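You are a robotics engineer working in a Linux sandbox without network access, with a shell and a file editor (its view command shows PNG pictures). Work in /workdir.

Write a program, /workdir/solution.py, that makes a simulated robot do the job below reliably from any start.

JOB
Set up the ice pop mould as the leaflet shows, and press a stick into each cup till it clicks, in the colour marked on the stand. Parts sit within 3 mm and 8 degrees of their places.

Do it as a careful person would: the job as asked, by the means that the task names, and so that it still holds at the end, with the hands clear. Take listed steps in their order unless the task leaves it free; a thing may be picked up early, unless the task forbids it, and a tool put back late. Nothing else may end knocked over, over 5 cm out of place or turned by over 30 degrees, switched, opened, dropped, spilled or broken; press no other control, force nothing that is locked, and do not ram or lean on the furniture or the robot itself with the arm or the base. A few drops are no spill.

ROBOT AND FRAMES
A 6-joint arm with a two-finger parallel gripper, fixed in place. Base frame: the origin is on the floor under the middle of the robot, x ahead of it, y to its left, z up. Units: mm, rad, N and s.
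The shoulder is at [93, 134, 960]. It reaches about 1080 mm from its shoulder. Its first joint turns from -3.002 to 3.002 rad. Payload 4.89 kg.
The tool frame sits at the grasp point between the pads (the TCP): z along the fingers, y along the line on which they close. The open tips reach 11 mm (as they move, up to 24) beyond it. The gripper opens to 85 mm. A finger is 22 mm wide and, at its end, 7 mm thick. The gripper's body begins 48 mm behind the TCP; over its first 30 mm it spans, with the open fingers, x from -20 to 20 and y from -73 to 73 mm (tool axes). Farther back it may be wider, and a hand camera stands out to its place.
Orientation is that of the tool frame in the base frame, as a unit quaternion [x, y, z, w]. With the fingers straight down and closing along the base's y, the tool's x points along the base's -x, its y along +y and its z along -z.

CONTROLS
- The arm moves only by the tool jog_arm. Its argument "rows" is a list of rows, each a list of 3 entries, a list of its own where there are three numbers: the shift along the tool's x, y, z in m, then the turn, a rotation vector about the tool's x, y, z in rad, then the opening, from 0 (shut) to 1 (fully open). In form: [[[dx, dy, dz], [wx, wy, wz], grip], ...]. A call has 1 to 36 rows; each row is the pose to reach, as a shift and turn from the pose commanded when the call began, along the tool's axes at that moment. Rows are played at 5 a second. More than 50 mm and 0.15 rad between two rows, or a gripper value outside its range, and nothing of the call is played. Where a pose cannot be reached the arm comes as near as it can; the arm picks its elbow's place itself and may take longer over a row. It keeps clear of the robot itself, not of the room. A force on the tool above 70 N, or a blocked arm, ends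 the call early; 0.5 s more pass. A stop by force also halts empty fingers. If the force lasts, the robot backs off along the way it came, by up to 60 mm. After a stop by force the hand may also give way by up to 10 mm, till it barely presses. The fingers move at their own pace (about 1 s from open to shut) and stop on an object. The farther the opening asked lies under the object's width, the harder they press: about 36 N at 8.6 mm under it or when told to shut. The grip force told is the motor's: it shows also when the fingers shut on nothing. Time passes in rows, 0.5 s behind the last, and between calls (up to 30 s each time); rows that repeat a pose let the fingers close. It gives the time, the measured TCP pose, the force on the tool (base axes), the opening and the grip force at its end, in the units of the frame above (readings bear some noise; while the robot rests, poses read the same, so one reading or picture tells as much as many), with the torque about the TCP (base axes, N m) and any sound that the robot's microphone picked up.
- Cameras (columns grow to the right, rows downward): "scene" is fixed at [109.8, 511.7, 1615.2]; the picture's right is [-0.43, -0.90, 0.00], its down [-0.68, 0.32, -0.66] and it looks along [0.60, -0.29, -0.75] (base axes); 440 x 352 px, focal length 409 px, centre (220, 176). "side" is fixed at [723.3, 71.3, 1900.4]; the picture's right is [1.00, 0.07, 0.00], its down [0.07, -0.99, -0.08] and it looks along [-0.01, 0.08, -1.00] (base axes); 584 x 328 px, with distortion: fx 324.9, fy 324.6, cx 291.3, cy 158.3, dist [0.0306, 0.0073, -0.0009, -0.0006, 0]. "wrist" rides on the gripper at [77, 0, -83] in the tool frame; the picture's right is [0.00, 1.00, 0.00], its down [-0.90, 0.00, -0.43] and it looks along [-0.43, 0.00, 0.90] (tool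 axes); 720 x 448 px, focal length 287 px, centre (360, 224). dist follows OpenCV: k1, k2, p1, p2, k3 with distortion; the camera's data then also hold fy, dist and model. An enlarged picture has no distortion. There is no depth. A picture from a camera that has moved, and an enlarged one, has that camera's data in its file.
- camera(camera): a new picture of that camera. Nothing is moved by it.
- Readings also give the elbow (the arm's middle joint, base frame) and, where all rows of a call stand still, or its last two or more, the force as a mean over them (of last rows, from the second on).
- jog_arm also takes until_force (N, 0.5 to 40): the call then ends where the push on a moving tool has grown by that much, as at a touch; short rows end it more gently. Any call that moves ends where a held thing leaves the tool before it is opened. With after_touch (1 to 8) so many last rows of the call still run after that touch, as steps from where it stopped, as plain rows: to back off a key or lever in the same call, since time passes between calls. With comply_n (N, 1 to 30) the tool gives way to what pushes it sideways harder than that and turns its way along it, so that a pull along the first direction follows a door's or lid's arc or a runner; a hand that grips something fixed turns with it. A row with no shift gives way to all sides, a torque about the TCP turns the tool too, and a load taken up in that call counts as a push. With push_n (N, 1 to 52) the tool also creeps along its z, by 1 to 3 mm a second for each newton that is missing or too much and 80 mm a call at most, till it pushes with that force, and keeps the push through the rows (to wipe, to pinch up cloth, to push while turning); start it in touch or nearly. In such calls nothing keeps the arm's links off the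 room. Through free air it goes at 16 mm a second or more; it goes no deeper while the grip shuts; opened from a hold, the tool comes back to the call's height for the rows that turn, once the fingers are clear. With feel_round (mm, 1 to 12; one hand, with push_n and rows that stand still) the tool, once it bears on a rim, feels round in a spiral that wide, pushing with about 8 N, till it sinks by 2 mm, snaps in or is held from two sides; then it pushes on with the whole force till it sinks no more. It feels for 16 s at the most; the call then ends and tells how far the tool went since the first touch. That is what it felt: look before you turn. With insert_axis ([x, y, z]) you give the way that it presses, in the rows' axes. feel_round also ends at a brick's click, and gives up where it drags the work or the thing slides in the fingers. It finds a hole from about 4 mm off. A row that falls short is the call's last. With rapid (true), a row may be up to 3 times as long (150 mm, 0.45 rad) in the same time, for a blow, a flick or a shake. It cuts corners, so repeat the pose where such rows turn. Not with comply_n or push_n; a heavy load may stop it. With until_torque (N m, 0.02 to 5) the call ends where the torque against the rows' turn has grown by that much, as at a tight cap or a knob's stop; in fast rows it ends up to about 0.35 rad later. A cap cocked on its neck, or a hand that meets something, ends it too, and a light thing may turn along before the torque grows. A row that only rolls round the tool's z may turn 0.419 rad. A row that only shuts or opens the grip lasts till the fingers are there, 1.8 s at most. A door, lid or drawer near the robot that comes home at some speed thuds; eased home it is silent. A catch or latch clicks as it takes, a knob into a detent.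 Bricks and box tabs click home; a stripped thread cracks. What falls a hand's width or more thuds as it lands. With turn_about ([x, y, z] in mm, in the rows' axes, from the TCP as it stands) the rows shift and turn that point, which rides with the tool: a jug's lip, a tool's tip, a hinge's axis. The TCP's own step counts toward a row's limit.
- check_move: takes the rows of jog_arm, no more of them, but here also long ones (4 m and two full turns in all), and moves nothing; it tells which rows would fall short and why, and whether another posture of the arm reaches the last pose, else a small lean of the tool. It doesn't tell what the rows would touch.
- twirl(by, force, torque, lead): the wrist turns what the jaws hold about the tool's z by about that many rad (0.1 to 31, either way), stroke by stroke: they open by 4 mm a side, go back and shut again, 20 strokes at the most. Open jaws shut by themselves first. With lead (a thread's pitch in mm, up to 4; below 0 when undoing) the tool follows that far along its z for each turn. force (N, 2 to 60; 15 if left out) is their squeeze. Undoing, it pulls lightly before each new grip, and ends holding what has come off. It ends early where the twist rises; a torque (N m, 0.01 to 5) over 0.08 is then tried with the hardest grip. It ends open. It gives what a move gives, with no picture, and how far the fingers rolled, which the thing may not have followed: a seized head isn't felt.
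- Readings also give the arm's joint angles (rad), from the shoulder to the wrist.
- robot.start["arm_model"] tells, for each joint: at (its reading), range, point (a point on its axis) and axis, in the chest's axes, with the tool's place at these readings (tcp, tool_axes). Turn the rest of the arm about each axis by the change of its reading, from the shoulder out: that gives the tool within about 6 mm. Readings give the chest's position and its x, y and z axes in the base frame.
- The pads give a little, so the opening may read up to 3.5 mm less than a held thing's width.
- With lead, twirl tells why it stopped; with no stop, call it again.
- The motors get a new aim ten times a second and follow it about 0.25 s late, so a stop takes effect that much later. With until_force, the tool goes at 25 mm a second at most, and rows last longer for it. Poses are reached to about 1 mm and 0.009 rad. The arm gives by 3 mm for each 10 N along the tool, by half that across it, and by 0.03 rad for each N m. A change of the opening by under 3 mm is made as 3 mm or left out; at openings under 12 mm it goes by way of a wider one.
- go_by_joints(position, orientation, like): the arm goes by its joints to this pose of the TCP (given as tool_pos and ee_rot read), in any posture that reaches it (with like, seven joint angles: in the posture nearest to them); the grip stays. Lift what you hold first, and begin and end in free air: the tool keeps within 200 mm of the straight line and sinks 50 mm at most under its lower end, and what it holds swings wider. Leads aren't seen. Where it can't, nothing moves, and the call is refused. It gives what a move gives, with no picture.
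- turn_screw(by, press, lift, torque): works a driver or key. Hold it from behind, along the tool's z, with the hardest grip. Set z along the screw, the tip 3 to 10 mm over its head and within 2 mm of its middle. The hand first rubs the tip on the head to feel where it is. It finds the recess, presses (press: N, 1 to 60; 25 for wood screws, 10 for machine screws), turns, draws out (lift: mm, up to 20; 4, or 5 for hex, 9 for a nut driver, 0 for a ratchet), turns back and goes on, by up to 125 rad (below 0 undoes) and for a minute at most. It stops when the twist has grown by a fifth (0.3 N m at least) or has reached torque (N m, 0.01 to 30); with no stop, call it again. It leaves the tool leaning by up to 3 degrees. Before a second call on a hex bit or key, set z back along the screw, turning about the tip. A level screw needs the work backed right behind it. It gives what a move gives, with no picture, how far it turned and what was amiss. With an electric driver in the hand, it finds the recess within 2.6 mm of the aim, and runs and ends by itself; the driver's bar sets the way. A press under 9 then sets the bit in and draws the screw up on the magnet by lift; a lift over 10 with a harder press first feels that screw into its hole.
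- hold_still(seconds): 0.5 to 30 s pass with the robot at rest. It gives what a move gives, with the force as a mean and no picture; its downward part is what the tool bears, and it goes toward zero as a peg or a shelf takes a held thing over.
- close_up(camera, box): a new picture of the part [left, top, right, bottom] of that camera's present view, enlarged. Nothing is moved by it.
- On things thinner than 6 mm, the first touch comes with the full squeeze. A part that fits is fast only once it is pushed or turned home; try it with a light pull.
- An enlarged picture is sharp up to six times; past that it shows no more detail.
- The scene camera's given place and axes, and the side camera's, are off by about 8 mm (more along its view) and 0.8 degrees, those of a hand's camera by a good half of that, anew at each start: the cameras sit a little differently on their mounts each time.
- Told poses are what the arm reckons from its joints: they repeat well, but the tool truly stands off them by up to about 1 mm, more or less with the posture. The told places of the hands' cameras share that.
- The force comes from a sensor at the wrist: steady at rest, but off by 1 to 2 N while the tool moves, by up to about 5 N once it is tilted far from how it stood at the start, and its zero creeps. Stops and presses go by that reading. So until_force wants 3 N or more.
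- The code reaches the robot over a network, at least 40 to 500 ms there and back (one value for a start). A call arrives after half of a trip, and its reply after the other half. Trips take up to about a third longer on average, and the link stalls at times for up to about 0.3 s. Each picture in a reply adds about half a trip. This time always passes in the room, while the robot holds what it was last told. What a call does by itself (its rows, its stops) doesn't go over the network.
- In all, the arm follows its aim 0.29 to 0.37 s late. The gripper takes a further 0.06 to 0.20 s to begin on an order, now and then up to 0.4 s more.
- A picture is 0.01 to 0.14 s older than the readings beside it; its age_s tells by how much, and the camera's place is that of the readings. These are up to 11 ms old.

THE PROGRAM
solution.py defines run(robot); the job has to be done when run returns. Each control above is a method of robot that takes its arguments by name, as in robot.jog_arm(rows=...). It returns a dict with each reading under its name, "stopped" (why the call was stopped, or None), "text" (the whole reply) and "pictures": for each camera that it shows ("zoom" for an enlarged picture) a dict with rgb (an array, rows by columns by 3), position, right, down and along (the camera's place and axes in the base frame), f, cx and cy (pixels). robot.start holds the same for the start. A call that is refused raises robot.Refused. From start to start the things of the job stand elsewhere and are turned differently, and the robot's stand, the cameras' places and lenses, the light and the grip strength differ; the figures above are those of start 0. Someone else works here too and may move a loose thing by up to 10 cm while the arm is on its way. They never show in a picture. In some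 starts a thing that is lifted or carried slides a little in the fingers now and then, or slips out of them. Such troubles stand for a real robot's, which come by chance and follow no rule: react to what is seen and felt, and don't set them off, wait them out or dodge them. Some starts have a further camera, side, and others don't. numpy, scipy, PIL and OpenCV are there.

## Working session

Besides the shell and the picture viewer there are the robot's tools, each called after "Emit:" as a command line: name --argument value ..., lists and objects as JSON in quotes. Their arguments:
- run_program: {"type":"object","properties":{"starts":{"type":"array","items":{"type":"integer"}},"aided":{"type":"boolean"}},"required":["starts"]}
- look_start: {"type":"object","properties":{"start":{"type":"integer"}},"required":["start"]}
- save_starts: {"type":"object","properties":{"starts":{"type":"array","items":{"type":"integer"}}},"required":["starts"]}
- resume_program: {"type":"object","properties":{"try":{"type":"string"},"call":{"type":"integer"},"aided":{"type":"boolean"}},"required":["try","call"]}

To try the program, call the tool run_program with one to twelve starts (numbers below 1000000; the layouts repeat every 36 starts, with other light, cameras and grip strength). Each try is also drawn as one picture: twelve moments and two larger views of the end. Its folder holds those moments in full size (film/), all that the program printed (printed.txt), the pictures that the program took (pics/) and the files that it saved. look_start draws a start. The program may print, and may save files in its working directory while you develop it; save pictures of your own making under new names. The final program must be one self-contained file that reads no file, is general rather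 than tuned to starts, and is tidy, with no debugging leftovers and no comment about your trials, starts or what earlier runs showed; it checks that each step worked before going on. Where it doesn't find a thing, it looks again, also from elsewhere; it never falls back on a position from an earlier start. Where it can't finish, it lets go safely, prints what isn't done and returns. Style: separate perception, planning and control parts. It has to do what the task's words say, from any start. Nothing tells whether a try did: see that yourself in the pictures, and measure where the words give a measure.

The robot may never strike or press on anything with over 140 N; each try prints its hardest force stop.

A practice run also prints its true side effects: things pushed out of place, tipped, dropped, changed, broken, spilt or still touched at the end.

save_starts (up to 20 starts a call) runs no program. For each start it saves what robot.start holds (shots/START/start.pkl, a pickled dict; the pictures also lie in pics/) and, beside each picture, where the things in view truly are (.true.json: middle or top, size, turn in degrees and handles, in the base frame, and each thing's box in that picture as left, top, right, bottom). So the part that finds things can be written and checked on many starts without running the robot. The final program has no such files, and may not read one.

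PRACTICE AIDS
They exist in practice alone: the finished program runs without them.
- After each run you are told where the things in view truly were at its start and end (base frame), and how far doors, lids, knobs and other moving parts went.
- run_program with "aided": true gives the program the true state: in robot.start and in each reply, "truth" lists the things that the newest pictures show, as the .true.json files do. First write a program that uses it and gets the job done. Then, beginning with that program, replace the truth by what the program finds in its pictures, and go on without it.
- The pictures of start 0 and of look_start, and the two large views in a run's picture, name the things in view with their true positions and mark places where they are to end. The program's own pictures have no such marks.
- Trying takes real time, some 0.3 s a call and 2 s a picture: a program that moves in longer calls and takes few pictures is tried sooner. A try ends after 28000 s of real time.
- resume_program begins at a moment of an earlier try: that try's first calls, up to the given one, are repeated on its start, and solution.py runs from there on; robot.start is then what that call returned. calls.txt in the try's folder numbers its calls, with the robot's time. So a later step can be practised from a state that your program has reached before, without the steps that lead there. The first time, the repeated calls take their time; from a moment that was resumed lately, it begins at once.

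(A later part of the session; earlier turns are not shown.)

```bash
cd /workdir && cat src/g_plan.py
```

```text
# ======================================================================================
# Planning: how to take a part
# ======================================================================================

BACK_OFF = 50.0         # the hand comes in, and leaves, along its own axis over this length
PAD_HALF = 11.0
RELEASE_PLAY = 9.0      # the fingers open by this much to let go


# For each place of holding, the directions that may come to lie along the closing line, and the widths there.
HANDLE_FLATS = ((Y, 2 * HANDLE_HALF[1]), (X, 2 * HANDLE_HALF[0]))
STEM_FLATS = ((Y, 2 * STEM_HALF[1]), (X, 2 * STEM_HALF[0]))
DISC_FLATS = ((Z, DISC_TOP),)


@dataclass
class Hold:
    """A way to hold a part, in the part's frame."""
    point: tuple
    axes: np.ndarray
    width: float            # of the part between the pads
    depth: float            # how far the finger tips may go beyond the point
    cost: float
    flats: tuple = ()

    def settled(self, grip, opening):
        """A part's pose in the tool once the pads have turned it flat between them; None if they have not."""
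        direction, width = min(self.flats, key=lambda flat: abs(flat[1] - 1 - opening), default=(Y, np.inf))
        if not -3.5 < opening - width < 1.5:
            return None
        direction, point = grip[:3, :3] @ direction, apply(grip, self.point)
        axis = np.cross(direction, np.copysign(1, direction[1]) * Y)
        return pose(point * (1, 0, 1)) @ turn(unit(axis) * np.arccos(min(abs(direction[1]), 1))) @ pose(-point) @ grip


@dataclass
class Grasp:
    hold: Hold
    tool: np.ndarray
    opening: float          # of the fingers on the way in
    cost: float


def slant_of(grip):
    """The angle between the fingers and a held part's downward axis; grip is its pose in the tool."""
    return np.arccos(np.clip(-grip[2, 2], -1, 1))


def jaw_axes(roll, slant, bank=0.0):
    """Tool axes in a part's frame: closing along heading(roll), and slanted off straight down."""
    approach = np.sin(slant) * np.cross(Z, heading(roll)) - np.cos(slant) * Z
    return np.column_stack([np.cross(heading(roll), approach), heading(roll), approach]) @ turn(bank * X)[:3, :3]


def rolls_of(part, step):
    """Turns about a part's axis; on a lying part, the first of them is level."""
    level = np.arctan2(part.pose[2, 0], -part.pose[2, 1]) if is_lying(part) else 0.0
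    return level + rad(np.arange(0, 360, step))


def rail_holds(part):
    for x, slant, bank, depth in itertools.product((0, -25, 25, -55, 55, -80, 80), range(-50, 51, 10),
                                                   (0, -4, 4, -8, 8), (8.0, 3.5)):
        yield Hold((x, 0, 0), jaw_axes(np.pi / 2, rad(slant), rad(bank)), 2 * RAIL_HALF[1], depth,
                   (x / 45) ** 2 + (bank / 6) ** 2)


def cup_holds(part):
    for roll, slant in itertools.product(rolls_of(part, 15), rad(np.arange(0, 150, 10))):
        if slant < rad(75):
            yield Hold((0, 0, 77), jaw_axes(roll, slant), 2 * COLLAR_RADIUS, 5.0, 0.0)
        if slant > rad(45):
            yield Hold((0, 0, 45), jaw_axes(roll, slant), 29.0, 9.0, 0.5)


def handle_hold(roll, slant, z):
    across = np.abs(heading(roll)[:2])
    twist = np.arctan2(*across)
    depth = (z - DISC_TOP - 1.5 - PAD_HALF * np.sin(slant)) / max(np.cos(slant), 0.01)
    return Hold((0, 0, z), jaw_axes(roll, slant), 2 * (HANDLE_HALF - 1) @ across + 2, min(depth, 14),
                0.8 * np.sin(2 * twist) ** 2 + 0.4 * np.sin(twist) + 0.03 * (z - 20), HANDLE_FLATS)


def stem_hold(roll, slant, z, depth=7.0):
    across = np.abs(heading(roll)[:2])
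    return Hold((0, 0, z), jaw_axes(roll, slant), 2 * STEM_HALF @ across, depth, 2 - z / 50 - across[0] / 2, STEM_FLATS)


def rim_hold(roll, bank=0.0):
    axes = np.column_stack([np.cross(Z, -heading(roll)), Z, -heading(roll)]) @ turn(bank * X)[:3, :3]
    return Hold(DISC_RADIUS * heading(roll) + DISC_TOP / 2 * Z, axes, DISC_TOP, 5.0, 3.5 + 8 * abs(bank), DISC_FLATS)


def stick_holds(part):
    """By the handle; and, only to move a stick that lies badly, by the stem or by the disc's rim."""
    for roll, slant in itertools.product(rolls_of(part, 15), rad(np.arange(0, 160, 7.5))):
        yield from (handle_hold(roll, slant, z) for z in ((20, 28) if slant < rad(100) else (27,)))
        yield from (stem_hold(roll, slant, z) for z in (-25, -42) if slant > rad(75))
    yield from map(rim_hold, rolls_of(part, 7.5))


def last_resort_holds(part):
    """Closely spaced holds at the outermost places of a stick that is hard to get at."""
    for roll in rolls_of(part, 4):
        yield from (rim_hold(roll, bank) for bank in rad([-16, -12, -8, -4, 4, 8, 12, 16]))
        yield from (stem_hold(roll, slant, z, 5.0) for slant in rad(np.arange(30, 166, 3)) for z in (-47, -55))


HOLDS = dict(rail=rail_holds, cup=cup_holds, stick=stick_holds)


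def grasps_on(part, holds):
    """Grasps from above, each as deep as the surface under the part allows."""
    grasps = []
    for hold in holds(part):
        point, axes = apply(part.pose, hold.point), part.pose[:3, :3] @ hold.axes
        if axes[2, 2] > -0.4 or abs(axes[2, 1]) > 0.8:
            continue
        for play, extra in ((14.0, 0.0), (7.0, 0.8)):
            corner = PAD_HALF * abs(axes[2, 0]) + ((hold.width + play) / 2 + 7.5) * abs(axes[2, 1])
            depths = {min(hold.depth, (point[2] - floor - 1.8 - corner) / -axes[2, 2]) for floor in (0, BOARD_TOP)}
            for depth in (depth for depth in depths if depth >= 1):
                tool = pose(point + (depth - finger_tip(hold.width)) * axes[:, 2], axes)
                opening, cost = 2 * round((hold.width + play) / 2), hold.cost + extra + 2 * np.exp(-depth / 3)
                grasps += [Grasp(hold, either, opening, cost) for either in (tool, tool * (-1, -1, 1, 1))]
    return grasps


def followed(grasp, part, before):
    """The tool pose of a grasp that was planned when the part was thought to be at another pose."""
    anchor = np.multiply(grasp.hold.point, (part.kind == "rail", 0, 1))
    old, new = apply(before, anchor), apply(part.pose, anchor)
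    if is_lying(part) or part.kind != "stick":
        new[2] = old[2]
    a, b = (T[:2, 2 if is_lying(part) else 0] for T in (before, part.pose))
    swing = wrap(np.arctan2(b[1], b[0]) - np.arctan2(a[1], a[0]), np.pi)
    return pose(new) @ turn(swing * Z) @ pose(-old) @ grasp.tool


def with_ways_out(tools, lift):
    """For each tool pose: itself, backed off along its axis, and lifted straight up."""
    return np.stack([tools, tools @ shift(z=-BACK_OFF), shift(z=lift) @ tools], axis=1)


def posture_costs(space, stages):
    """The joint angles for sets of tool poses, and what each set costs; inf where out of reach."""
    joints = space.joints(stages.reshape(-1, 4, 4)).reshape(stages.shape[:2] + (6,))
    lean = np.arccos(np.clip(-stages[:, 0, 2, 2], -1, 1))
    costs = (lean / rad(50)) ** 2 + 4 * np.exp(-joints[..., 2].min(1) / 0.25)
    usable = space.allowed(joints).all(1) & (np.ptp(joints[..., 5], axis=1) < 1) & (lean < rad(80))
    return joints, np.where(usable, costs, np.inf)


def clearance_costs(space, joints, opening, width, bodies):
    """What it costs to pass this near to other things, open on the way in and shut on the way up."""
    there, backed, lifted = np.moveaxis(joints, 1, 0)
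    least = np.full(len(joints), FAR)
    for postures, openings in ((there, opening), (there, width), ((2 * there + backed) / 3, opening),
                               (backed, opening), ((there + lifted) / 2, width)):
        left = np.flatnonzero(least > 0.8)
        gaps = space.gaps(postures[left], np.broadcast_to(openings, len(joints))[left], bodies)
        gaps[:, 0] = np.where(gaps[:, 0] > 0.8, FAR, 0)
        least[left] = np.minimum(least[left], gaps.min(1))
    return np.where(least > 0.8, 2.5 * np.exp(-(least - 1) / 3.5), np.inf)


def lift_for(part):
    """How far a part has to go straight up to come free."""
    return 70.0 if part.kind == "stick" and not is_lying(part) else 40.0


def usable_grasps(space, part, others, holds, suits=lambda grip: 0.0):
    """The grasps that suit the purpose and that the arm can make, the best first."""
    grasps = [grasp for grasp in grasps_on(part, holds) if np.isfinite(suits(invert(grasp.tool) @ part.pose))]
    if not grasps:
        return []
    joints, costs = posture_costs(space, with_ways_out(np.array([grasp.tool for grasp in grasps]), lift_for(part)))
    left = np.flatnonzero(np.isfinite(costs))
    openings, widths = np.array([(grasp.opening, 2 * round(grasp.hold.width / 2)) for grasp in grasps])[left].T
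    costs[left] += clearance_costs(space, joints[left], openings, widths, others)
    costs[left] += np.where(space.gaps(joints[left, 0], widths + 4, [part])[:, 2] > 0.3, 0, np.inf)
    for grasp, cost in zip(grasps, costs):
        grasp.cost += cost + suits(invert(grasp.tool) @ part.pose)
    return sorted((grasp for grasp in grasps if np.isfinite(grasp.cost)), key=lambda grasp: grasp.cost)


# ======================================================================================
# Planning: where to put a part
# ======================================================================================

@dataclass(eq=False)
class Seat:
    """A part's place in the mould, and the seats that have to be filled before it."""
    name: str
    kind: str
    place: np.ndarray       # in the stand's frame
    column: int = None
    supports: tuple = ()
    part: Body = None
    clicked: bool = False
    attempts: int = 0
    setbacks: int = 0

    def _offset(self, part, stand):
        return invert(stand.pose @ self.place) @ part.pose

    def fits(self, part, stand):
        """Whether a part sits in this place as closely as the job asks."""
        off = self._offset(part, stand)
        turned = 0.0 if self.kind == "cup" else abs(wrap(yaw_of(off), np.pi))
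        return np.linalg.norm(off[:3, 3]) < 3 and max(tilt_of(off), turned) < rad(7)

    def harbours(self, part, stand):
        """Whether a stick stands with its stem in this seat's cup."""
        off = self._offset(part, stand)
        return (self.kind == part.kind == "stick" and tilt_of(off) < rad(30) and off[2, 3] < -STICK_TIP - 10
                and np.linalg.norm(apply(off, -off[2, 3] * Z)[:2]) < CUP_BORE)


def leaflet_steps():
    """The seats of the mould, step by step as the leaflet lists them."""
    rows, columns = (("back", ROW_Y), ("front", -ROW_Y)), list(enumerate(zip(("left", "middle", "right"), CUP_XS)))
    rail_top = WALL_TOP + 2 * RAIL_HALF[2]
    rails = [Seat(f"{row} rail", "rail", shift(0, y, rail_top - RAIL_HALF[2])) for row, y in rows]
    cups = [[Seat(f"{row} {side} cup", "cup", shift(x, y, rail_top - COLLAR_FOOT), column, (rail,))
             for column, (side, x) in columns] for (row, y), rail in zip(rows, rails)]
    sticks = [[Seat(cup.name.replace("cup", "stick"), "stick", cup.place @ shift(z=CUP_HEIGHT), cup.column, (cup,))
               for cup in row] for row in cups]
    return [rails] + cups + sticks


def turned_about(places, count):
    return np.array([place @ turn(yaw * Z) for place in places for yaw in np.arange(count) * 2 * np.pi / count])


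class ToSeat:
    """The goal of putting a part in its place. Loosely, a stick is only stood in its cup, turned
    any way; in place, it stands there already and is only turned and pressed."""

    def __init__(self, seat, stand, loosely=False, in_place=False):
        self.seat, self.stand, self.loosely, self.in_place = seat, stand, loosely, in_place
        self.lift = dict(rail=26.0, cup=82.0, stick=72.0)[seat.kind]

    @property
    def place(self):
        return self.stand.pose @ self.seat.place

    def suits(self, grip):
        """What a grip costs for this goal; inf where it will not do."""
        if self.seat.kind == "rail":
            return 0.0
        return 2 * (slant_of(grip) / rad(65)) ** 2 if slant_of(grip) < rad(35 if self.in_place else 77) else np.inf

    def places(self, part, grip, others):
        """Poses at which to let go of the part, and their costs."""
        if part.kind != "cup" and not self.loosely:
            return turned_about([self.place], 2), np.zeros(2)
        drops, costs = ((9, 18, 28), (0, 0.4, 0.8)) if self.loosely else ((0, 3, 6, 9), (0, 0.75, 1.5, 2.25))
        return turned_about([self.place @ shift(z=drop) for drop in drops], 24), np.repeat(costs, 24)


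RESTING_TILT = dict(cup=rad(85), stick=rad(107))
FOOTPRINT = dict(rail=115.0, cup=60.0, stick=45.0)      # the ground has to be level this far round a part


class ToParking:
    """The goal of putting a part down on free ground, so that it is easy to take again."""
    lift = 40.0
    loosely = in_place = False

    def __init__(self, scene, shoulder):
        self.scene, self.shoulder = scene, shoulder

    def suits(self, grip):
        return 0.0

    def _spots(self, kind):
        """Places that lie wholly on the board or wholly on the table, and well within reach."""
        spots = grid((-440, 441), (-135, 226), (0, 1), step=40.0).reshape(-1, 3)
        outside = np.maximum(np.abs(spots[:, 0]) - BOARD_X[1], np.abs(spots[:, 1] - np.mean(BOARD_Y)) - np.ptp(BOARD_Y) / 2)
        spots[outside < 0, 2] = BOARD_TOP
        spots = apply(self.scene.board.pose, spots[np.abs(outside) > FOOTPRINT[kind]])
        reach = np.linalg.norm((spots - self.shoulder)[:, :2], axis=1)
        return spots[over_table(spots - FOOTPRINT[kind] * Y, self.scene.front) & (reach < 850)]

    def places(self, part, grip, others):
        upright = part.kind == "rail" or part.kind == "cup" and slant_of(grip) < rad(65)
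        rest = np.eye(4)
        if not upright:
            rests = turn(RESTING_TILT[part.kind] * Y) @ turned_about([np.eye(4)], 72)
            rest = rests[np.argmin((rests @ invert(grip))[:, 2, 2])]
        rest = shift(z=-apply(rest, part.shape.corners)[:, 2].min()) @ rest
        spots, board = self._spots(part.kind), self.scene.board
        raised = [Body("fixtures", FIXTURES, board.pose)] + [body for body in others if body is not board]
        room = np.min([body.gap(spots + 20 * Z) for body in raised], axis=0)
        best = np.argsort(-room.clip(max=130) + np.linalg.norm(spots, axis=1) / 20)[:10]
        poses = turned_about([pose(spot) for spot in spots[best]], 12) @ rest
        balls = LOAD_BALLS[part.kind]
        clear = ball_gaps(apply(poses, balls[:, :3]), balls[:, 3], raised).min(1) > 8
        costs = np.where(clear, np.repeat((130 - room[best].clip(max=130)) / 40, 12), np.inf)
        if not upright:
            to_robot = unit((self.shoulder - poses[:, :3, 3])[:, :2])
            off = np.arccos(np.clip(np.sum(to_robot * unit(poses[:, :2, 2]), 1), -1, 1))
            costs += ((off - rad(35)) / rad(40)) ** 2
        return poses, costs


@dataclass
class Placing:
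    part: np.ndarray        # the part's pose when it is let go
    tool: np.ndarray
    cost: float


def load_of(part, grip):
    """A held part as balls in the tool frame."""
    balls = LOAD_BALLS[part.kind]
    return np.column_stack([apply(grip, balls[:, :3]), balls[:, 3]])


def placings(space, part, grip, width, goal, others, hand):
    """The ways to let go of a held part at its goal, the best first. Short ways from the hand are preferred."""
    poses, costs = goal.places(part, grip, others)
    tools = poses @ invert(grip)
    joints, posture = posture_costs(space, with_ways_out(tools, goal.lift))
    way = np.abs(joints[:, 2] - space.joints(hand)).max(1)
    costs = costs + posture + np.nan_to_num(0.1 * way + 0.4 * np.minimum(way / 0.15, 1))
    if goal.in_place:
        costs[way > 2] = np.inf
    left = np.flatnonzero(np.isfinite(costs))
    costs[left] += clearance_costs(space, joints[left], width + RELEASE_PLAY, width, others)
    return [Placing(poses[i], tools[i], costs[i]) for i in np.argsort(costs) if np.isfinite(costs[i])]


# ======================================================================================
# Planning: the next move
# ======================================================================================

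MOST_ATTEMPTS = 8       # moves for one seat


@dataclass
class Move:
    part: Body
    goal: object
    grasp: Grasp
    placing: Placing

    @property
    def cost(self):
        return self.grasp.cost + self.placing.cost


class Planner:
    """Chooses the moves that build the mould, in the leaflet's order."""

    def __init__(self, space, scene, steps):
        self.space, self.scene, self.steps = space, scene, steps
        self.within_reach = set()       # sticks that can still be taken when the mould is built

    def open_seats(self):
        """The empty seats of the earliest step that is not done."""
        for step in self.steps:
            seats = [seat for seat in step if not seat.part and seat.attempts < MOST_ATTEMPTS
                     and all(support.part for support in seat.supports)]
            if seats:
                return sorted(seats, key=lambda seat: seat.setbacks // 2)
        return []

    def next_move(self, hand):
        """The seat to work for and the move to make, or None."""
        seats = self.open_seats()
        for seat in seats:
            move = self._fetching(hand) if seat is seats[0] else None
            move = move or self._toward(seat, hand)
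            if move:
                return seat, move
        return None

    def _fetching(self, hand):
        """A move that brings a stick nearer while the growing mould does not yet bar the way to it."""
        scene = self.scene
        built = [Body(seat.kind, SHAPES[seat.kind], scene.stand.pose @ seat.place) for seat in scene.seats]
        for part in scene.loose:
            if part.kind != "stick" or part in self.within_reach or part.tries > 2 or self._harbour(part):
                continue
            grasps = usable_grasps(self.space, part, scene.obstacles(*scene.loose, *scene.seated) + built, stick_holds)
            if grasps and grasps[0].cost < 9:
                self.within_reach.add(part)
                continue
            move = self._best_move(part, ToParking(scene, self.space.shoulder), hand)
            if move and not (grasps and grasps[0].cost < move.grasp.cost + 1.5):
                return move
        return None

    def _harbour(self, part):
        return next((seat for seat in self.scene.seats if seat.harbours(part, self.scene.stand)), None)

    def _toward(self, seat, hand):
        """The move that leaves the least to do for this seat."""
        scene = self.scene
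        parts = [part for part in scene.loose if part.kind == seat.kind
                 and (part.kind != "stick" or part.tint == scene.marks[seat.column])]
        for part in parts:
            if self._harbour(part) is seat:
                return self._best_move(part, ToSeat(seat, scene.stand, in_place=True), hand)
        parts = sorted((part for part in parts if not self._harbour(part)),
                       key=lambda part: (is_lying(part), np.linalg.norm(part.pose[:2, 3])))
        best, least = None, np.inf
        for number, part in enumerate(parts):
            if best and number >= 2:
                break
            goals = [(ToSeat(seat, scene.stand), 0.0)]
            goals += [(ToSeat(seat, scene.stand, loosely=True), 3.0)] * (part.kind == "stick")
            goals += [(ToParking(scene, self.space.shoulder), 11.0 + 5 * part.tries)]
            for goal, rest in goals:
                move = self._best_move(part, goal, hand) if rest + 1.5 < least else None
                if move and move.cost + rest < least:
                    best, least = move, move.cost + rest
        return best

    def _best_move(self, part, goal, hand):
        """The best way in which a part can be brought to a goal, or None."""
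        others, moves, tried = self.scene.obstacles(part), [], []
        grasps = usable_grasps(self.space, part, others, HOLDS[part.kind], goal.suits)
        if not grasps and part.kind == "stick" and isinstance(goal, ToParking):
            grasps = usable_grasps(self.space, part, others, last_resort_holds)
        for grasp in grasps:
            grip = invert(grasp.tool) @ part.pose
            if any(np.abs(grip - other)[:3, :3].max() < 0.05 and distance(grip, other) < 3 for other in tried):
                continue
            tried.append(grip)
            found = placings(self.space, part, grip, grasp.hold.width, goal, others, grasp.tool)
            moves += [Move(part, goal, grasp, placing) for placing in found[:1]]
            if len(moves) >= 6 or len(tried) >= 60:
                break
        return next((move for move in sorted(moves, key=lambda move: move.cost) if self._passable(move, hand)), None)

    def _passable(self, move, hand):
        """Whether there are clear ways to the part, and on with it to its goal."""
        grasp, part, route = move.grasp, move.part, self.space.route
        if route(hand, grasp.tool @ shift(z=-BACK_OFF), grasp.opening, self.scene.obstacles()) is None:
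            return False
        return move.goal.in_place or route(
            shift(z=lift_for(part)) @ grasp.tool, shift(z=move.goal.lift) @ move.placing.tool, grasp.hold.width,
            self.scene.obstacles(part), load_of(part, invert(grasp.tool) @ part.pose)) is not None
```

```bash
cd /workdir && cat src/a_geometry.py src/b_shapes.py src/h_arm.py
```

```text
"""Sets up the ice pop mould: two rails, six cups and six sticks, in the leaflet's order.

The file has these parts: geometry, the shapes of the things, perception, planning and control.
Lengths are in mm, angles in rad. Poses are 4 x 4 matrices. Most of the work is done in the
board's frame: x along the board, y away from the labelled side, z up from the table top.
"""
import contextlib
import functools
import itertools
from dataclasses import dataclass

import cv2
import numpy as np
from scipy import ndimage
from scipy.spatial import ConvexHull
from scipy.spatial.transform import Rotation

# ======================================================================================
# Geometry
# ======================================================================================

X, Y, Z = np.eye(3)
rad = np.radians


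def unit(v):
    v = np.asarray(v, float)
    return v / np.maximum(np.linalg.norm(v, axis=-1, keepdims=True), 1e-12)


def pose(position=(0, 0, 0), axes=None):
    result = np.eye(4)
    result[:3, 3] = position
    if axes is not None:
        result[:3, :3] = axes
    return result


def shift(x=0.0, y=0.0, z=0.0):
    return pose((x, y, z))


def turn(vector):
    return pose(axes=Rotation.from_rotvec(vector).as_matrix())


def nudge(step):
    """The pose made of a shift (first three numbers) and a rotation vector (last three)."""
    return pose(step[:3], Rotation.from_rotvec(step[3:6]).as_matrix())


def step_between(a, b):
    """The shift and rotation vector, in the axes of a, that lead from pose a to pose b."""
    relative = invert(a) @ b
    return np.r_[relative[:3, 3], Rotation.from_matrix(relative[:3, :3]).as_rotvec()]


def invert(T):
    return pose(-T[:3, :3].T @ T[:3, 3], T[:3, :3].T)


def apply(T, points):
    """Points moved by a pose, or by each pose of a stack."""
    points = np.asarray(points, float)
    if T.ndim == 2:
        return points @ T[:3, :3].T + T[:3, 3]
    return points @ np.swapaxes(T[:, :3, :3], 1, 2) + T[:, None, :3, 3]


def axes_from(z, x_hint):
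    """Axes with the given z, and with x as near to the hint as can be."""
    z = unit(z)
    y = np.cross(z, x_hint)
    if np.linalg.norm(y) < 1e-6:
        y = np.cross(z, np.roll(x_hint, 1))
    y = unit(y)
    return np.column_stack([np.cross(y, z), y, z])


def heading(angle):
    return np.array([np.cos(angle), np.sin(angle), 0.0])


def yaw_of(T):
    return np.arctan2(T[1, 0], T[0, 0])


def tilt_of(T):
    return np.arccos(np.clip(T[2, 2], -1, 1))


def wrap(angle, period=2 * np.pi):
    return (angle + period / 2) % period - period / 2


def distance(a, b):
    return float(np.linalg.norm(a[:3, 3] - b[:3, 3]))


def circle(radius, z=0.0, centre=(0, 0), count=24):
    angles = np.arange(count) * 2 * np.pi / count
    return np.column_stack([centre[0] + radius * np.cos(angles),
                            centre[1] + radius * np.sin(angles), np.full(count, float(z))])


def line(a, b, count):
    return np.linspace(np.asarray(a, float), np.asarray(b, float), count)


# ======================================================================================
# Shapes of the things
# ======================================================================================

BEVELS = unit([d for d in itertools.product((-1, 0, 1), repeat=3) if any(d)])
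EDGE_SPACING = 2.5


class Solid:
    """A convex piece, kept as the planes that bound it."""

    def __init__(self, points):
        points = np.asarray(points, float)
        self.hull = ConvexHull(points)
        self.points = points[self.hull.vertices]
        normals = np.vstack([self.hull.equations[:, :3], BEVELS])
        self.normals = unit(np.unique(normals.round(3) + 0.0, axis=0))
        self.offsets = (self.points @ self.normals.T).max(0)
        self.low, self.high = self.points.min(0), self.points.max(0)

    def gap(self, points):
        """About how far each point lies outside the piece; below zero inside it."""
        return (points @ self.normals.T - self.offsets).max(-1)

    def entry(self, eye, points, grow=0.0):
        """Where the ray from the eye (0) to each point (1) enters the piece; inf if it misses."""
        rays = points - eye
        to_middle = (self.low + self.high) / 2 - eye
        radius = np.linalg.norm(self.high - self.low) / 2 + 2 * abs(grow)
        near = np.linalg.norm(np.cross(unit(rays), to_middle), axis=1) < radius
        result = np.full(len(points), np.inf)
        if near.any():
            slope = rays[near] @ self.normals.T + 1e-9
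            crossing = (self.offsets + grow - self.normals @ eye) / slope
            enter = np.where(slope < 0, crossing, -np.inf).max(1)
            leave = np.where(slope > 0, crossing, np.inf).min(1)
            result[near] = np.where((enter < leave) & (leave > 0), enter, np.inf)
        return result

    def edges(self):
        """Rows of point, tangent and the normals of the two faces that meet there."""
        rows, hull = [], self.hull
        for i, neighbours in enumerate(hull.neighbors):
            for j in neighbours[neighbours > i]:
                first, second = hull.equations[i, :3], hull.equations[j, :3]
                if first @ second < 0.9999:
                    a, b = hull.points[np.intersect1d(hull.simplices[i], hull.simplices[j])]
                    count = int(np.clip(np.linalg.norm(b - a) / EDGE_SPACING, 1, 40))
                    rows += [(a + (b - a) * (k + 0.5) / count, unit(b - a), first, second)
                             for k in range(count)]
        return np.array(rows)


def box(xs, ys, zs):
    return Solid(list(itertools.product(xs, ys, zs)))


def lathe(profile, centre=(0, 0), count=24):
    """A round piece from pairs of radius and height."""
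    return Solid(np.vstack([circle(r, z, centre, count) for r, z in profile]))


def loft(levels):
    """A piece of oblong section, from half length, half width and height at each level."""
    return Solid([(sx * x, sy * y, z) for x, y, z in levels for sx in (-1, 1) for sy in (-1, 1)])


def mouth(radius, z, centre=(0, 0), up=1):
    """The edge rows of a round hole in a face that looks up (or down)."""
    count = int(np.clip(2 * np.pi * radius / EDGE_SPACING, 16, 36))
    outward = circle(1, count=count)
    return np.stack([circle(radius, z, centre, count), np.cross(Z, outward),
                     np.tile(up * Z, (count, 1)), -outward], 1)


class Shape:
    """A thing's convex pieces, and the edges and coloured probe points by which it is found."""

    def __init__(self, solids=(), mouths=(), plain=(), probes=()):
        self.solids = list(solids) + list(plain)
        self.probes = np.vstack(probes) if len(probes) else None
        groups = [solid.edges() for solid in solids] + list(mouths)
        self.edges = np.concatenate(groups) if groups else np.zeros((0, 4, 3))
        self.is_mouth = np.arange(len(self.edges)) >= len(self.edges) - sum(map(len, mouths))
        self.corners = np.vstack([solid.points for solid in self.solids])


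BOARD_TOP = 9.0
BOARD_X, BOARD_Y = (-340, 340), (-67.5, 137.5)
RACK_TOP = 71.0
RACK_X, RACK_ROWS, RACK_HALF_WIDTH = (150, 330), (-43.5, 25.5), 20
RACK_HOLES = [(x, y) for y in RACK_ROWS for x in (175, 240, 305)]
RAIL_RESTS = [(-225, 101.5), (225, 101.5)]
REST_TOP = 21.0
RACK = [box(RACK_X, (y - RACK_HALF_WIDTH, y + RACK_HALF_WIDTH), (BOARD_TOP, RACK_TOP)) for y in RACK_ROWS]
RESTS = [box((x + dx - 6, x + dx + 6), (y - 26, y + 26), (BOARD_TOP, REST_TOP)) for x, y in RAIL_RESTS for dx in (-55, 55)]
FIXTURES = Shape(plain=RACK + RESTS)
BOARD = Shape(
    RACK, [mouth(7.2, RACK_TOP, hole) for hole in RACK_HOLES], [box(BOARD_X, BOARD_Y, (0, BOARD_TOP))] + RESTS,
    [line((155, y + dy, RACK_TOP), (325, y + dy, RACK_TOP), 5) for y in RACK_ROWS for dy in (-15, 15)])

WALL_TOP, PEG_TOP = 74.0, 91.0
PEG_X, ROW_Y = 100.0, 32.0
CUP_XS = (-56.0, 0.0, 56.0)
STAND = Shape(
    [box((s * 92, s * 108), (-64, 64), (0, WALL_TOP)) for s in (-1, 1)]
    + [box((-92, 92), (-64, 64), (0, 6)), box((-92, 92), (-64, -61), (6, 38))]
    + [lathe([(3.0, WALL_TOP), (3.0, PEG_TOP - 1.5), (1.5, PEG_TOP)], (sx * PEG_X, sy * ROW_Y), 12)
       for sx in (-1, 1) for sy in (-1, 1)],
    probes=[line((x, -60, z), (x, 60, z), 6) for x, z in ((-104, WALL_TOP), (-50, 6), (50, 6), (104, WALL_TOP))])
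LABEL = Shape(plain=[box((-86, 86), (-66, -62), (19, 39))])
LABEL_HEIGHT = 29.0

RAIL_HALF = np.array([110.0, 22.0, 5.0])
RAIL = Shape(
    [box(*np.outer(RAIL_HALF, (-1, 1)))],
    [mouth(radius, up * RAIL_HALF[2], (x, 0), up) for up in (1, -1)
     for radius, xs in ((16.0, CUP_XS), (3.4, (-PEG_X, PEG_X))) for x in xs],
    probes=[line((-107, y, 3), (107, y, 3), 9) for y in (-19, 19)] + [line((-84, 0, 3), (84, 0, 3), 4)])

CUP_HEIGHT, COLLAR_FOOT, COLLAR_RADIUS, CUP_BORE = 82.0, 70.0, 19.7, 13.45
CUP = Shape(
    [lathe([(12.0, 0), (13.2, 1.5), (15.5, COLLAR_FOOT)]),
     lathe([(COLLAR_RADIUS, COLLAR_FOOT), (COLLAR_RADIUS, CUP_HEIGHT)])],
    [mouth(CUP_BORE, CUP_HEIGHT)],
    probes=[circle(r, z, count=n) for r, z, n in ((11, 3, 6), (12, 25, 5), (13, 50, 5), (18, 72, 8), (18, 80, 8))])

# A stick's origin lies in the middle of its disc's underside; z points to the handle's end.
STICK_TIP, PLUG_FOOT, DISC_TOP, HANDLE_TOP, DISC_RADIUS = -61.2, -5.2, 4.1, 38.0, 19.5
HANDLE_HALF, STEM_HALF = np.array([11.0, 6.0]), np.array([4.9, 1.5])
STICK = Shape(
    [lathe([(DISC_RADIUS - 0.7, 0), (DISC_RADIUS, 0.7), (DISC_RADIUS, DISC_TOP - 1), (DISC_RADIUS - 1, DISC_TOP)]),
     lathe([(10.6, PLUG_FOOT), (13.0, PLUG_FOOT + 2), (13.0, 0)]),
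     loft([(2.1, STEM_HALF[1], STICK_TIP), (*STEM_HALF, STICK_TIP + 5.4), (*STEM_HALF, PLUG_FOOT)]),
     Solid([(sx * (x - cut_x), sy * (HANDLE_HALF[1] - cut_y), z)
            for x, z in ((9.2, DISC_TOP), (11.1, 31), (9.3, 35.4), (5.5, HANDLE_TOP))
            for cut_x, cut_y in ((0, 1), (1, 0)) for sx in (-1, 1) for sy in (-1, 1)])],
    probes=[line((0, 0, -57), (0, 0, -10), 10), circle(17.5, 2, count=12), circle(9, -3, count=4)]
    + [line((x, y, 10), (x, y, 33), 4) for x in (-8.5, 8.5) for y in (-4, 4)])


@dataclass(eq=False)
class Body:
    """A thing on the table."""
    kind: str
    shape: Shape
    pose: np.ndarray
    tint: str = None
    tries: int = 0

    def at(self, new_pose):
        return Body(self.kind, self.shape, new_pose, self.tint)

    @property
    def middle(self):
        return apply(self.pose, (self.shape.corners.min(0) + self.shape.corners.max(0)) / 2)

    def entry(self, eye, points, grow=0.0):
        inverse = invert(self.pose)
        eye, points = apply(inverse, eye), apply(inverse, points)
        return np.min([solid.entry(eye, points, grow) for solid in self.shape.solids], axis=0)

    def gap(self, points):
        local = apply(invert(self.pose), points)
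        return np.min([solid.gap(local) for solid in self.shape.solids], axis=0)


def is_lying(body):
    return tilt_of(body.pose) > rad(45)


def beads(a, b, radius):
    """Balls (rows of x, y, z and radius) that fill a rod."""
    count = int(np.linalg.norm(np.subtract(b, a)) / (0.9 * radius)) + 2
    return np.column_stack([line(a, b, count), np.full(count, radius)])


LOAD_BALLS = dict(
    rail=np.vstack([beads((-104, y, 0), (104, y, 0), 8.0)[::2] for y in (-16, 0, 16)]),
    cup=np.vstack([beads((0, 0, 13), (0, 0, 45), 16.0), beads((0, 0, 60), (0, 0, 70), 21.0)]),
    stick=np.vstack([beads((0, 0, -57), (0, 0, -6), 5.0), beads((0, 0, 4), (0, 0, 28), 12.0),
                     np.column_stack([circle(15.5, 2, count=14), np.full(14, 5.0)])]))

FULL_OPENING = 85.0
CAMERA_IN_TOOL = pose((77.0, 0.0, -82.2), axes_from((-0.4302, 0, 0.9027), Y))


def finger_tip(opening):
    """How far the tips reach beyond the TCP at an opening; the linkage swings them forward."""
    return np.sqrt(57.5 ** 2 - (opening / 2 - 5.6) ** 2) - 33.0


@functools.lru_cache(maxsize=None)
def hand_balls(opening):
    """The gripper and its camera as balls in the tool frame: the finger pads, and all the rest."""
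    face, tip = opening / 2, finger_tip(opening)
    inner = np.array([face + 7.6, tip - 44.0])
    outer = inner + (18.0, -6.5)
    swing = 0.8 * (1 - opening / FULL_OPENING) - 0.117
    crank = np.array([30.6 + 31.7 * np.cos(swing), -83.5 + 31.7 * np.sin(swing)])
    pads = [beads((x, face + 3.7, tip - 3.7), (x, face + 3.7, tip - 35), 3.7)[::2] for x in (-7.3, 0, 7.3)]
    pads += [beads((-9.5, face + y, tip - 1.5), (9.5, face + y, tip - 1.5), 1.5)[::5] for y in (1.5, 5.5)]
    links = [((face + 8, tip - 11), (face + 9.5, tip - 33), 5.0, (-3, 3)),
             (inner + (4, 6), outer, 6.0, (-8, 0, 8)),
             (inner, (13.2, -77.5), 7.5, (-13, 0, 13)),
             (outer, crank, 6.0, (-8, 0, 8)),
             (crank, (30.6, -83.5), 9.0, (-4, 4))]
    rest = [beads((x, *a), (x, *b), radius) for a, b, radius, xs in links for x in xs]
    pads, rest = (np.vstack([np.vstack(group) * (1, side, 1, 1) for side in (1, -1)]) for group in (pads, rest))
    body = [beads((0, 0, -100), (0, 0, -150), 42.0), beads((0, -18, -88), (0, 18, -88), 29.0),
            beads((84, -5, -96), (84, 5, -96), 21.0), beads((40, 0, -122), (80, 0, -105), 12.0)]
    body += [beads((-42, y, -108), (-42, y, -82), 17.0) for y in (-8, 8)]
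    return pads, np.vstack([rest] + body)


# ======================================================================================
# Control: the arm
# ======================================================================================

class Setback(Exception):
    """A step did not work out; the job looks again and plans anew."""


MAX_ROWS = 36


def paced(tools, step, angle=0.13):
    """Poses along a path, one for each row, starting and ending softly."""
    steps = np.array([step_between(a, b) for a, b in zip(tools, tools[1:])])
    effort = np.maximum(np.linalg.norm(steps[:, :3], axis=1) / step, np.linalg.norm(steps[:, 3:], axis=1) / angle)
    progress = np.r_[0, np.cumsum(effort + 1e-9)]
    count = int(np.ceil(progress[-1]))
    speeds = np.r_[1 / 3, 2 / 3, np.ones(count - 2), 2 / 3, 1 / 3] if count > 2 else np.ones(count)
    places = np.interp(np.cumsum(speeds) / speeds.sum() * progress[-1], progress, np.arange(len(tools)))
    index = np.minimum(places.astype(int), len(steps) - 1)
    return [tools[i] @ nudge(steps[i] * (place - i)) for i, place in zip(index, places)]


class Arm:
    """Moves the arm, works the gripper and takes pictures. Poses are in the board's frame."""

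    def __init__(self, robot, space):
        self.robot, self.space, self.lens = robot, space, Lens()
        self.reply = robot.start
        self.asked_opening = FULL_OPENING
        self.aim = self._reading()      # the commanded pose, in the base frame
        self.error = np.eye(4)          # how the tool stood off its aim at the latest picture
        self.latched = False            # whether a push fit was last heard going home, or coming out

    def _listen(self, reply):
        for sound in str(reply.get("heard")).lower().split(","):
            self.latched = "click" in sound or "snap" in sound or (self.latched and "pop" not in sound)
        return reply

    def _reading(self):
        return pose(self.reply["tool_pos"], Rotation.from_quat(self.reply["ee_rot"]).as_matrix())

    @property
    def pose(self):
        """Where the tool is meant to be."""
        return invert(self.space.frame) @ self.aim @ self.error

    @property
    def opening(self):
        return self.reply["opening"]

    @property
    def holding(self):
        return self.opening > self.asked_opening + 1.2

    @property
    def push(self):
        """How hard the tool presses down."""
        return self.reply["ft_force"][2]

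    def play(self, tools, rest=0, **options):
        """Sends one row for each pose, then rests; tells whether all rows were played."""
        aims = [self.space.frame @ tool @ invert(self.error) for tool in list(tools) + [tools[-1]] * rest]
        grip = float(np.clip(self.asked_opening / FULL_OPENING, 0, 1))
        for first in range(0, len(aims), MAX_ROWS):
            batch = aims[first:first + MAX_ROWS]
            steps = [step_between(self.aim, aim) for aim in batch]
            rows = [[(step[:3] / 1000).tolist(), step[3:].tolist(), grip] for step in steps]
            self.reply = self._listen(self.robot.jog_arm(rows=rows, **options))
            if self.reply["stopped"] and "until_force" in options:
                way, gone = step_between(self.aim, batch[-1]), step_between(self.aim, self._reading())
                self.aim = self.aim @ nudge(way * (gone[:3] @ way[:3]) / max(way[:3] @ way[:3], 1.0))
                return False
            if self.reply["stopped"] or distance(self._reading(), batch[-1]) > 15:
                self.aim, self.error = self._reading(), np.eye(4)
                return False
            self.aim = batch[-1]
        return True

    def follow(self, path, step=40.0):
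        self.error = np.eye(4)
        return self.play(paced([self.pose] + list(path[1:]), step), rest=2)

    def move(self, tool, step=15.0, rest=0, **options):
        """A straight move."""
        return self.play(paced([self.pose, tool], step), rest, **options)

    def ease(self):
        """Stops pressing down, without leaving the place."""
        held_back = self._reading()[2, 3] - self.aim[2, 3]
        if held_back > 1:
            self.move(shift(z=held_back) @ self.pose, rest=1)

    def set_opening(self, opening):
        self.asked_opening = opening
        self.play([self.pose], rest=2)

    def look(self):
        picture = self._listen(self.robot.camera(camera="wrist"))["pictures"]["wrist"]
        view = View(picture, self.space.frame, self.lens, self.opening)
        self.error = invert(self.aim) @ self.space.frame @ view.tool
        return view
```

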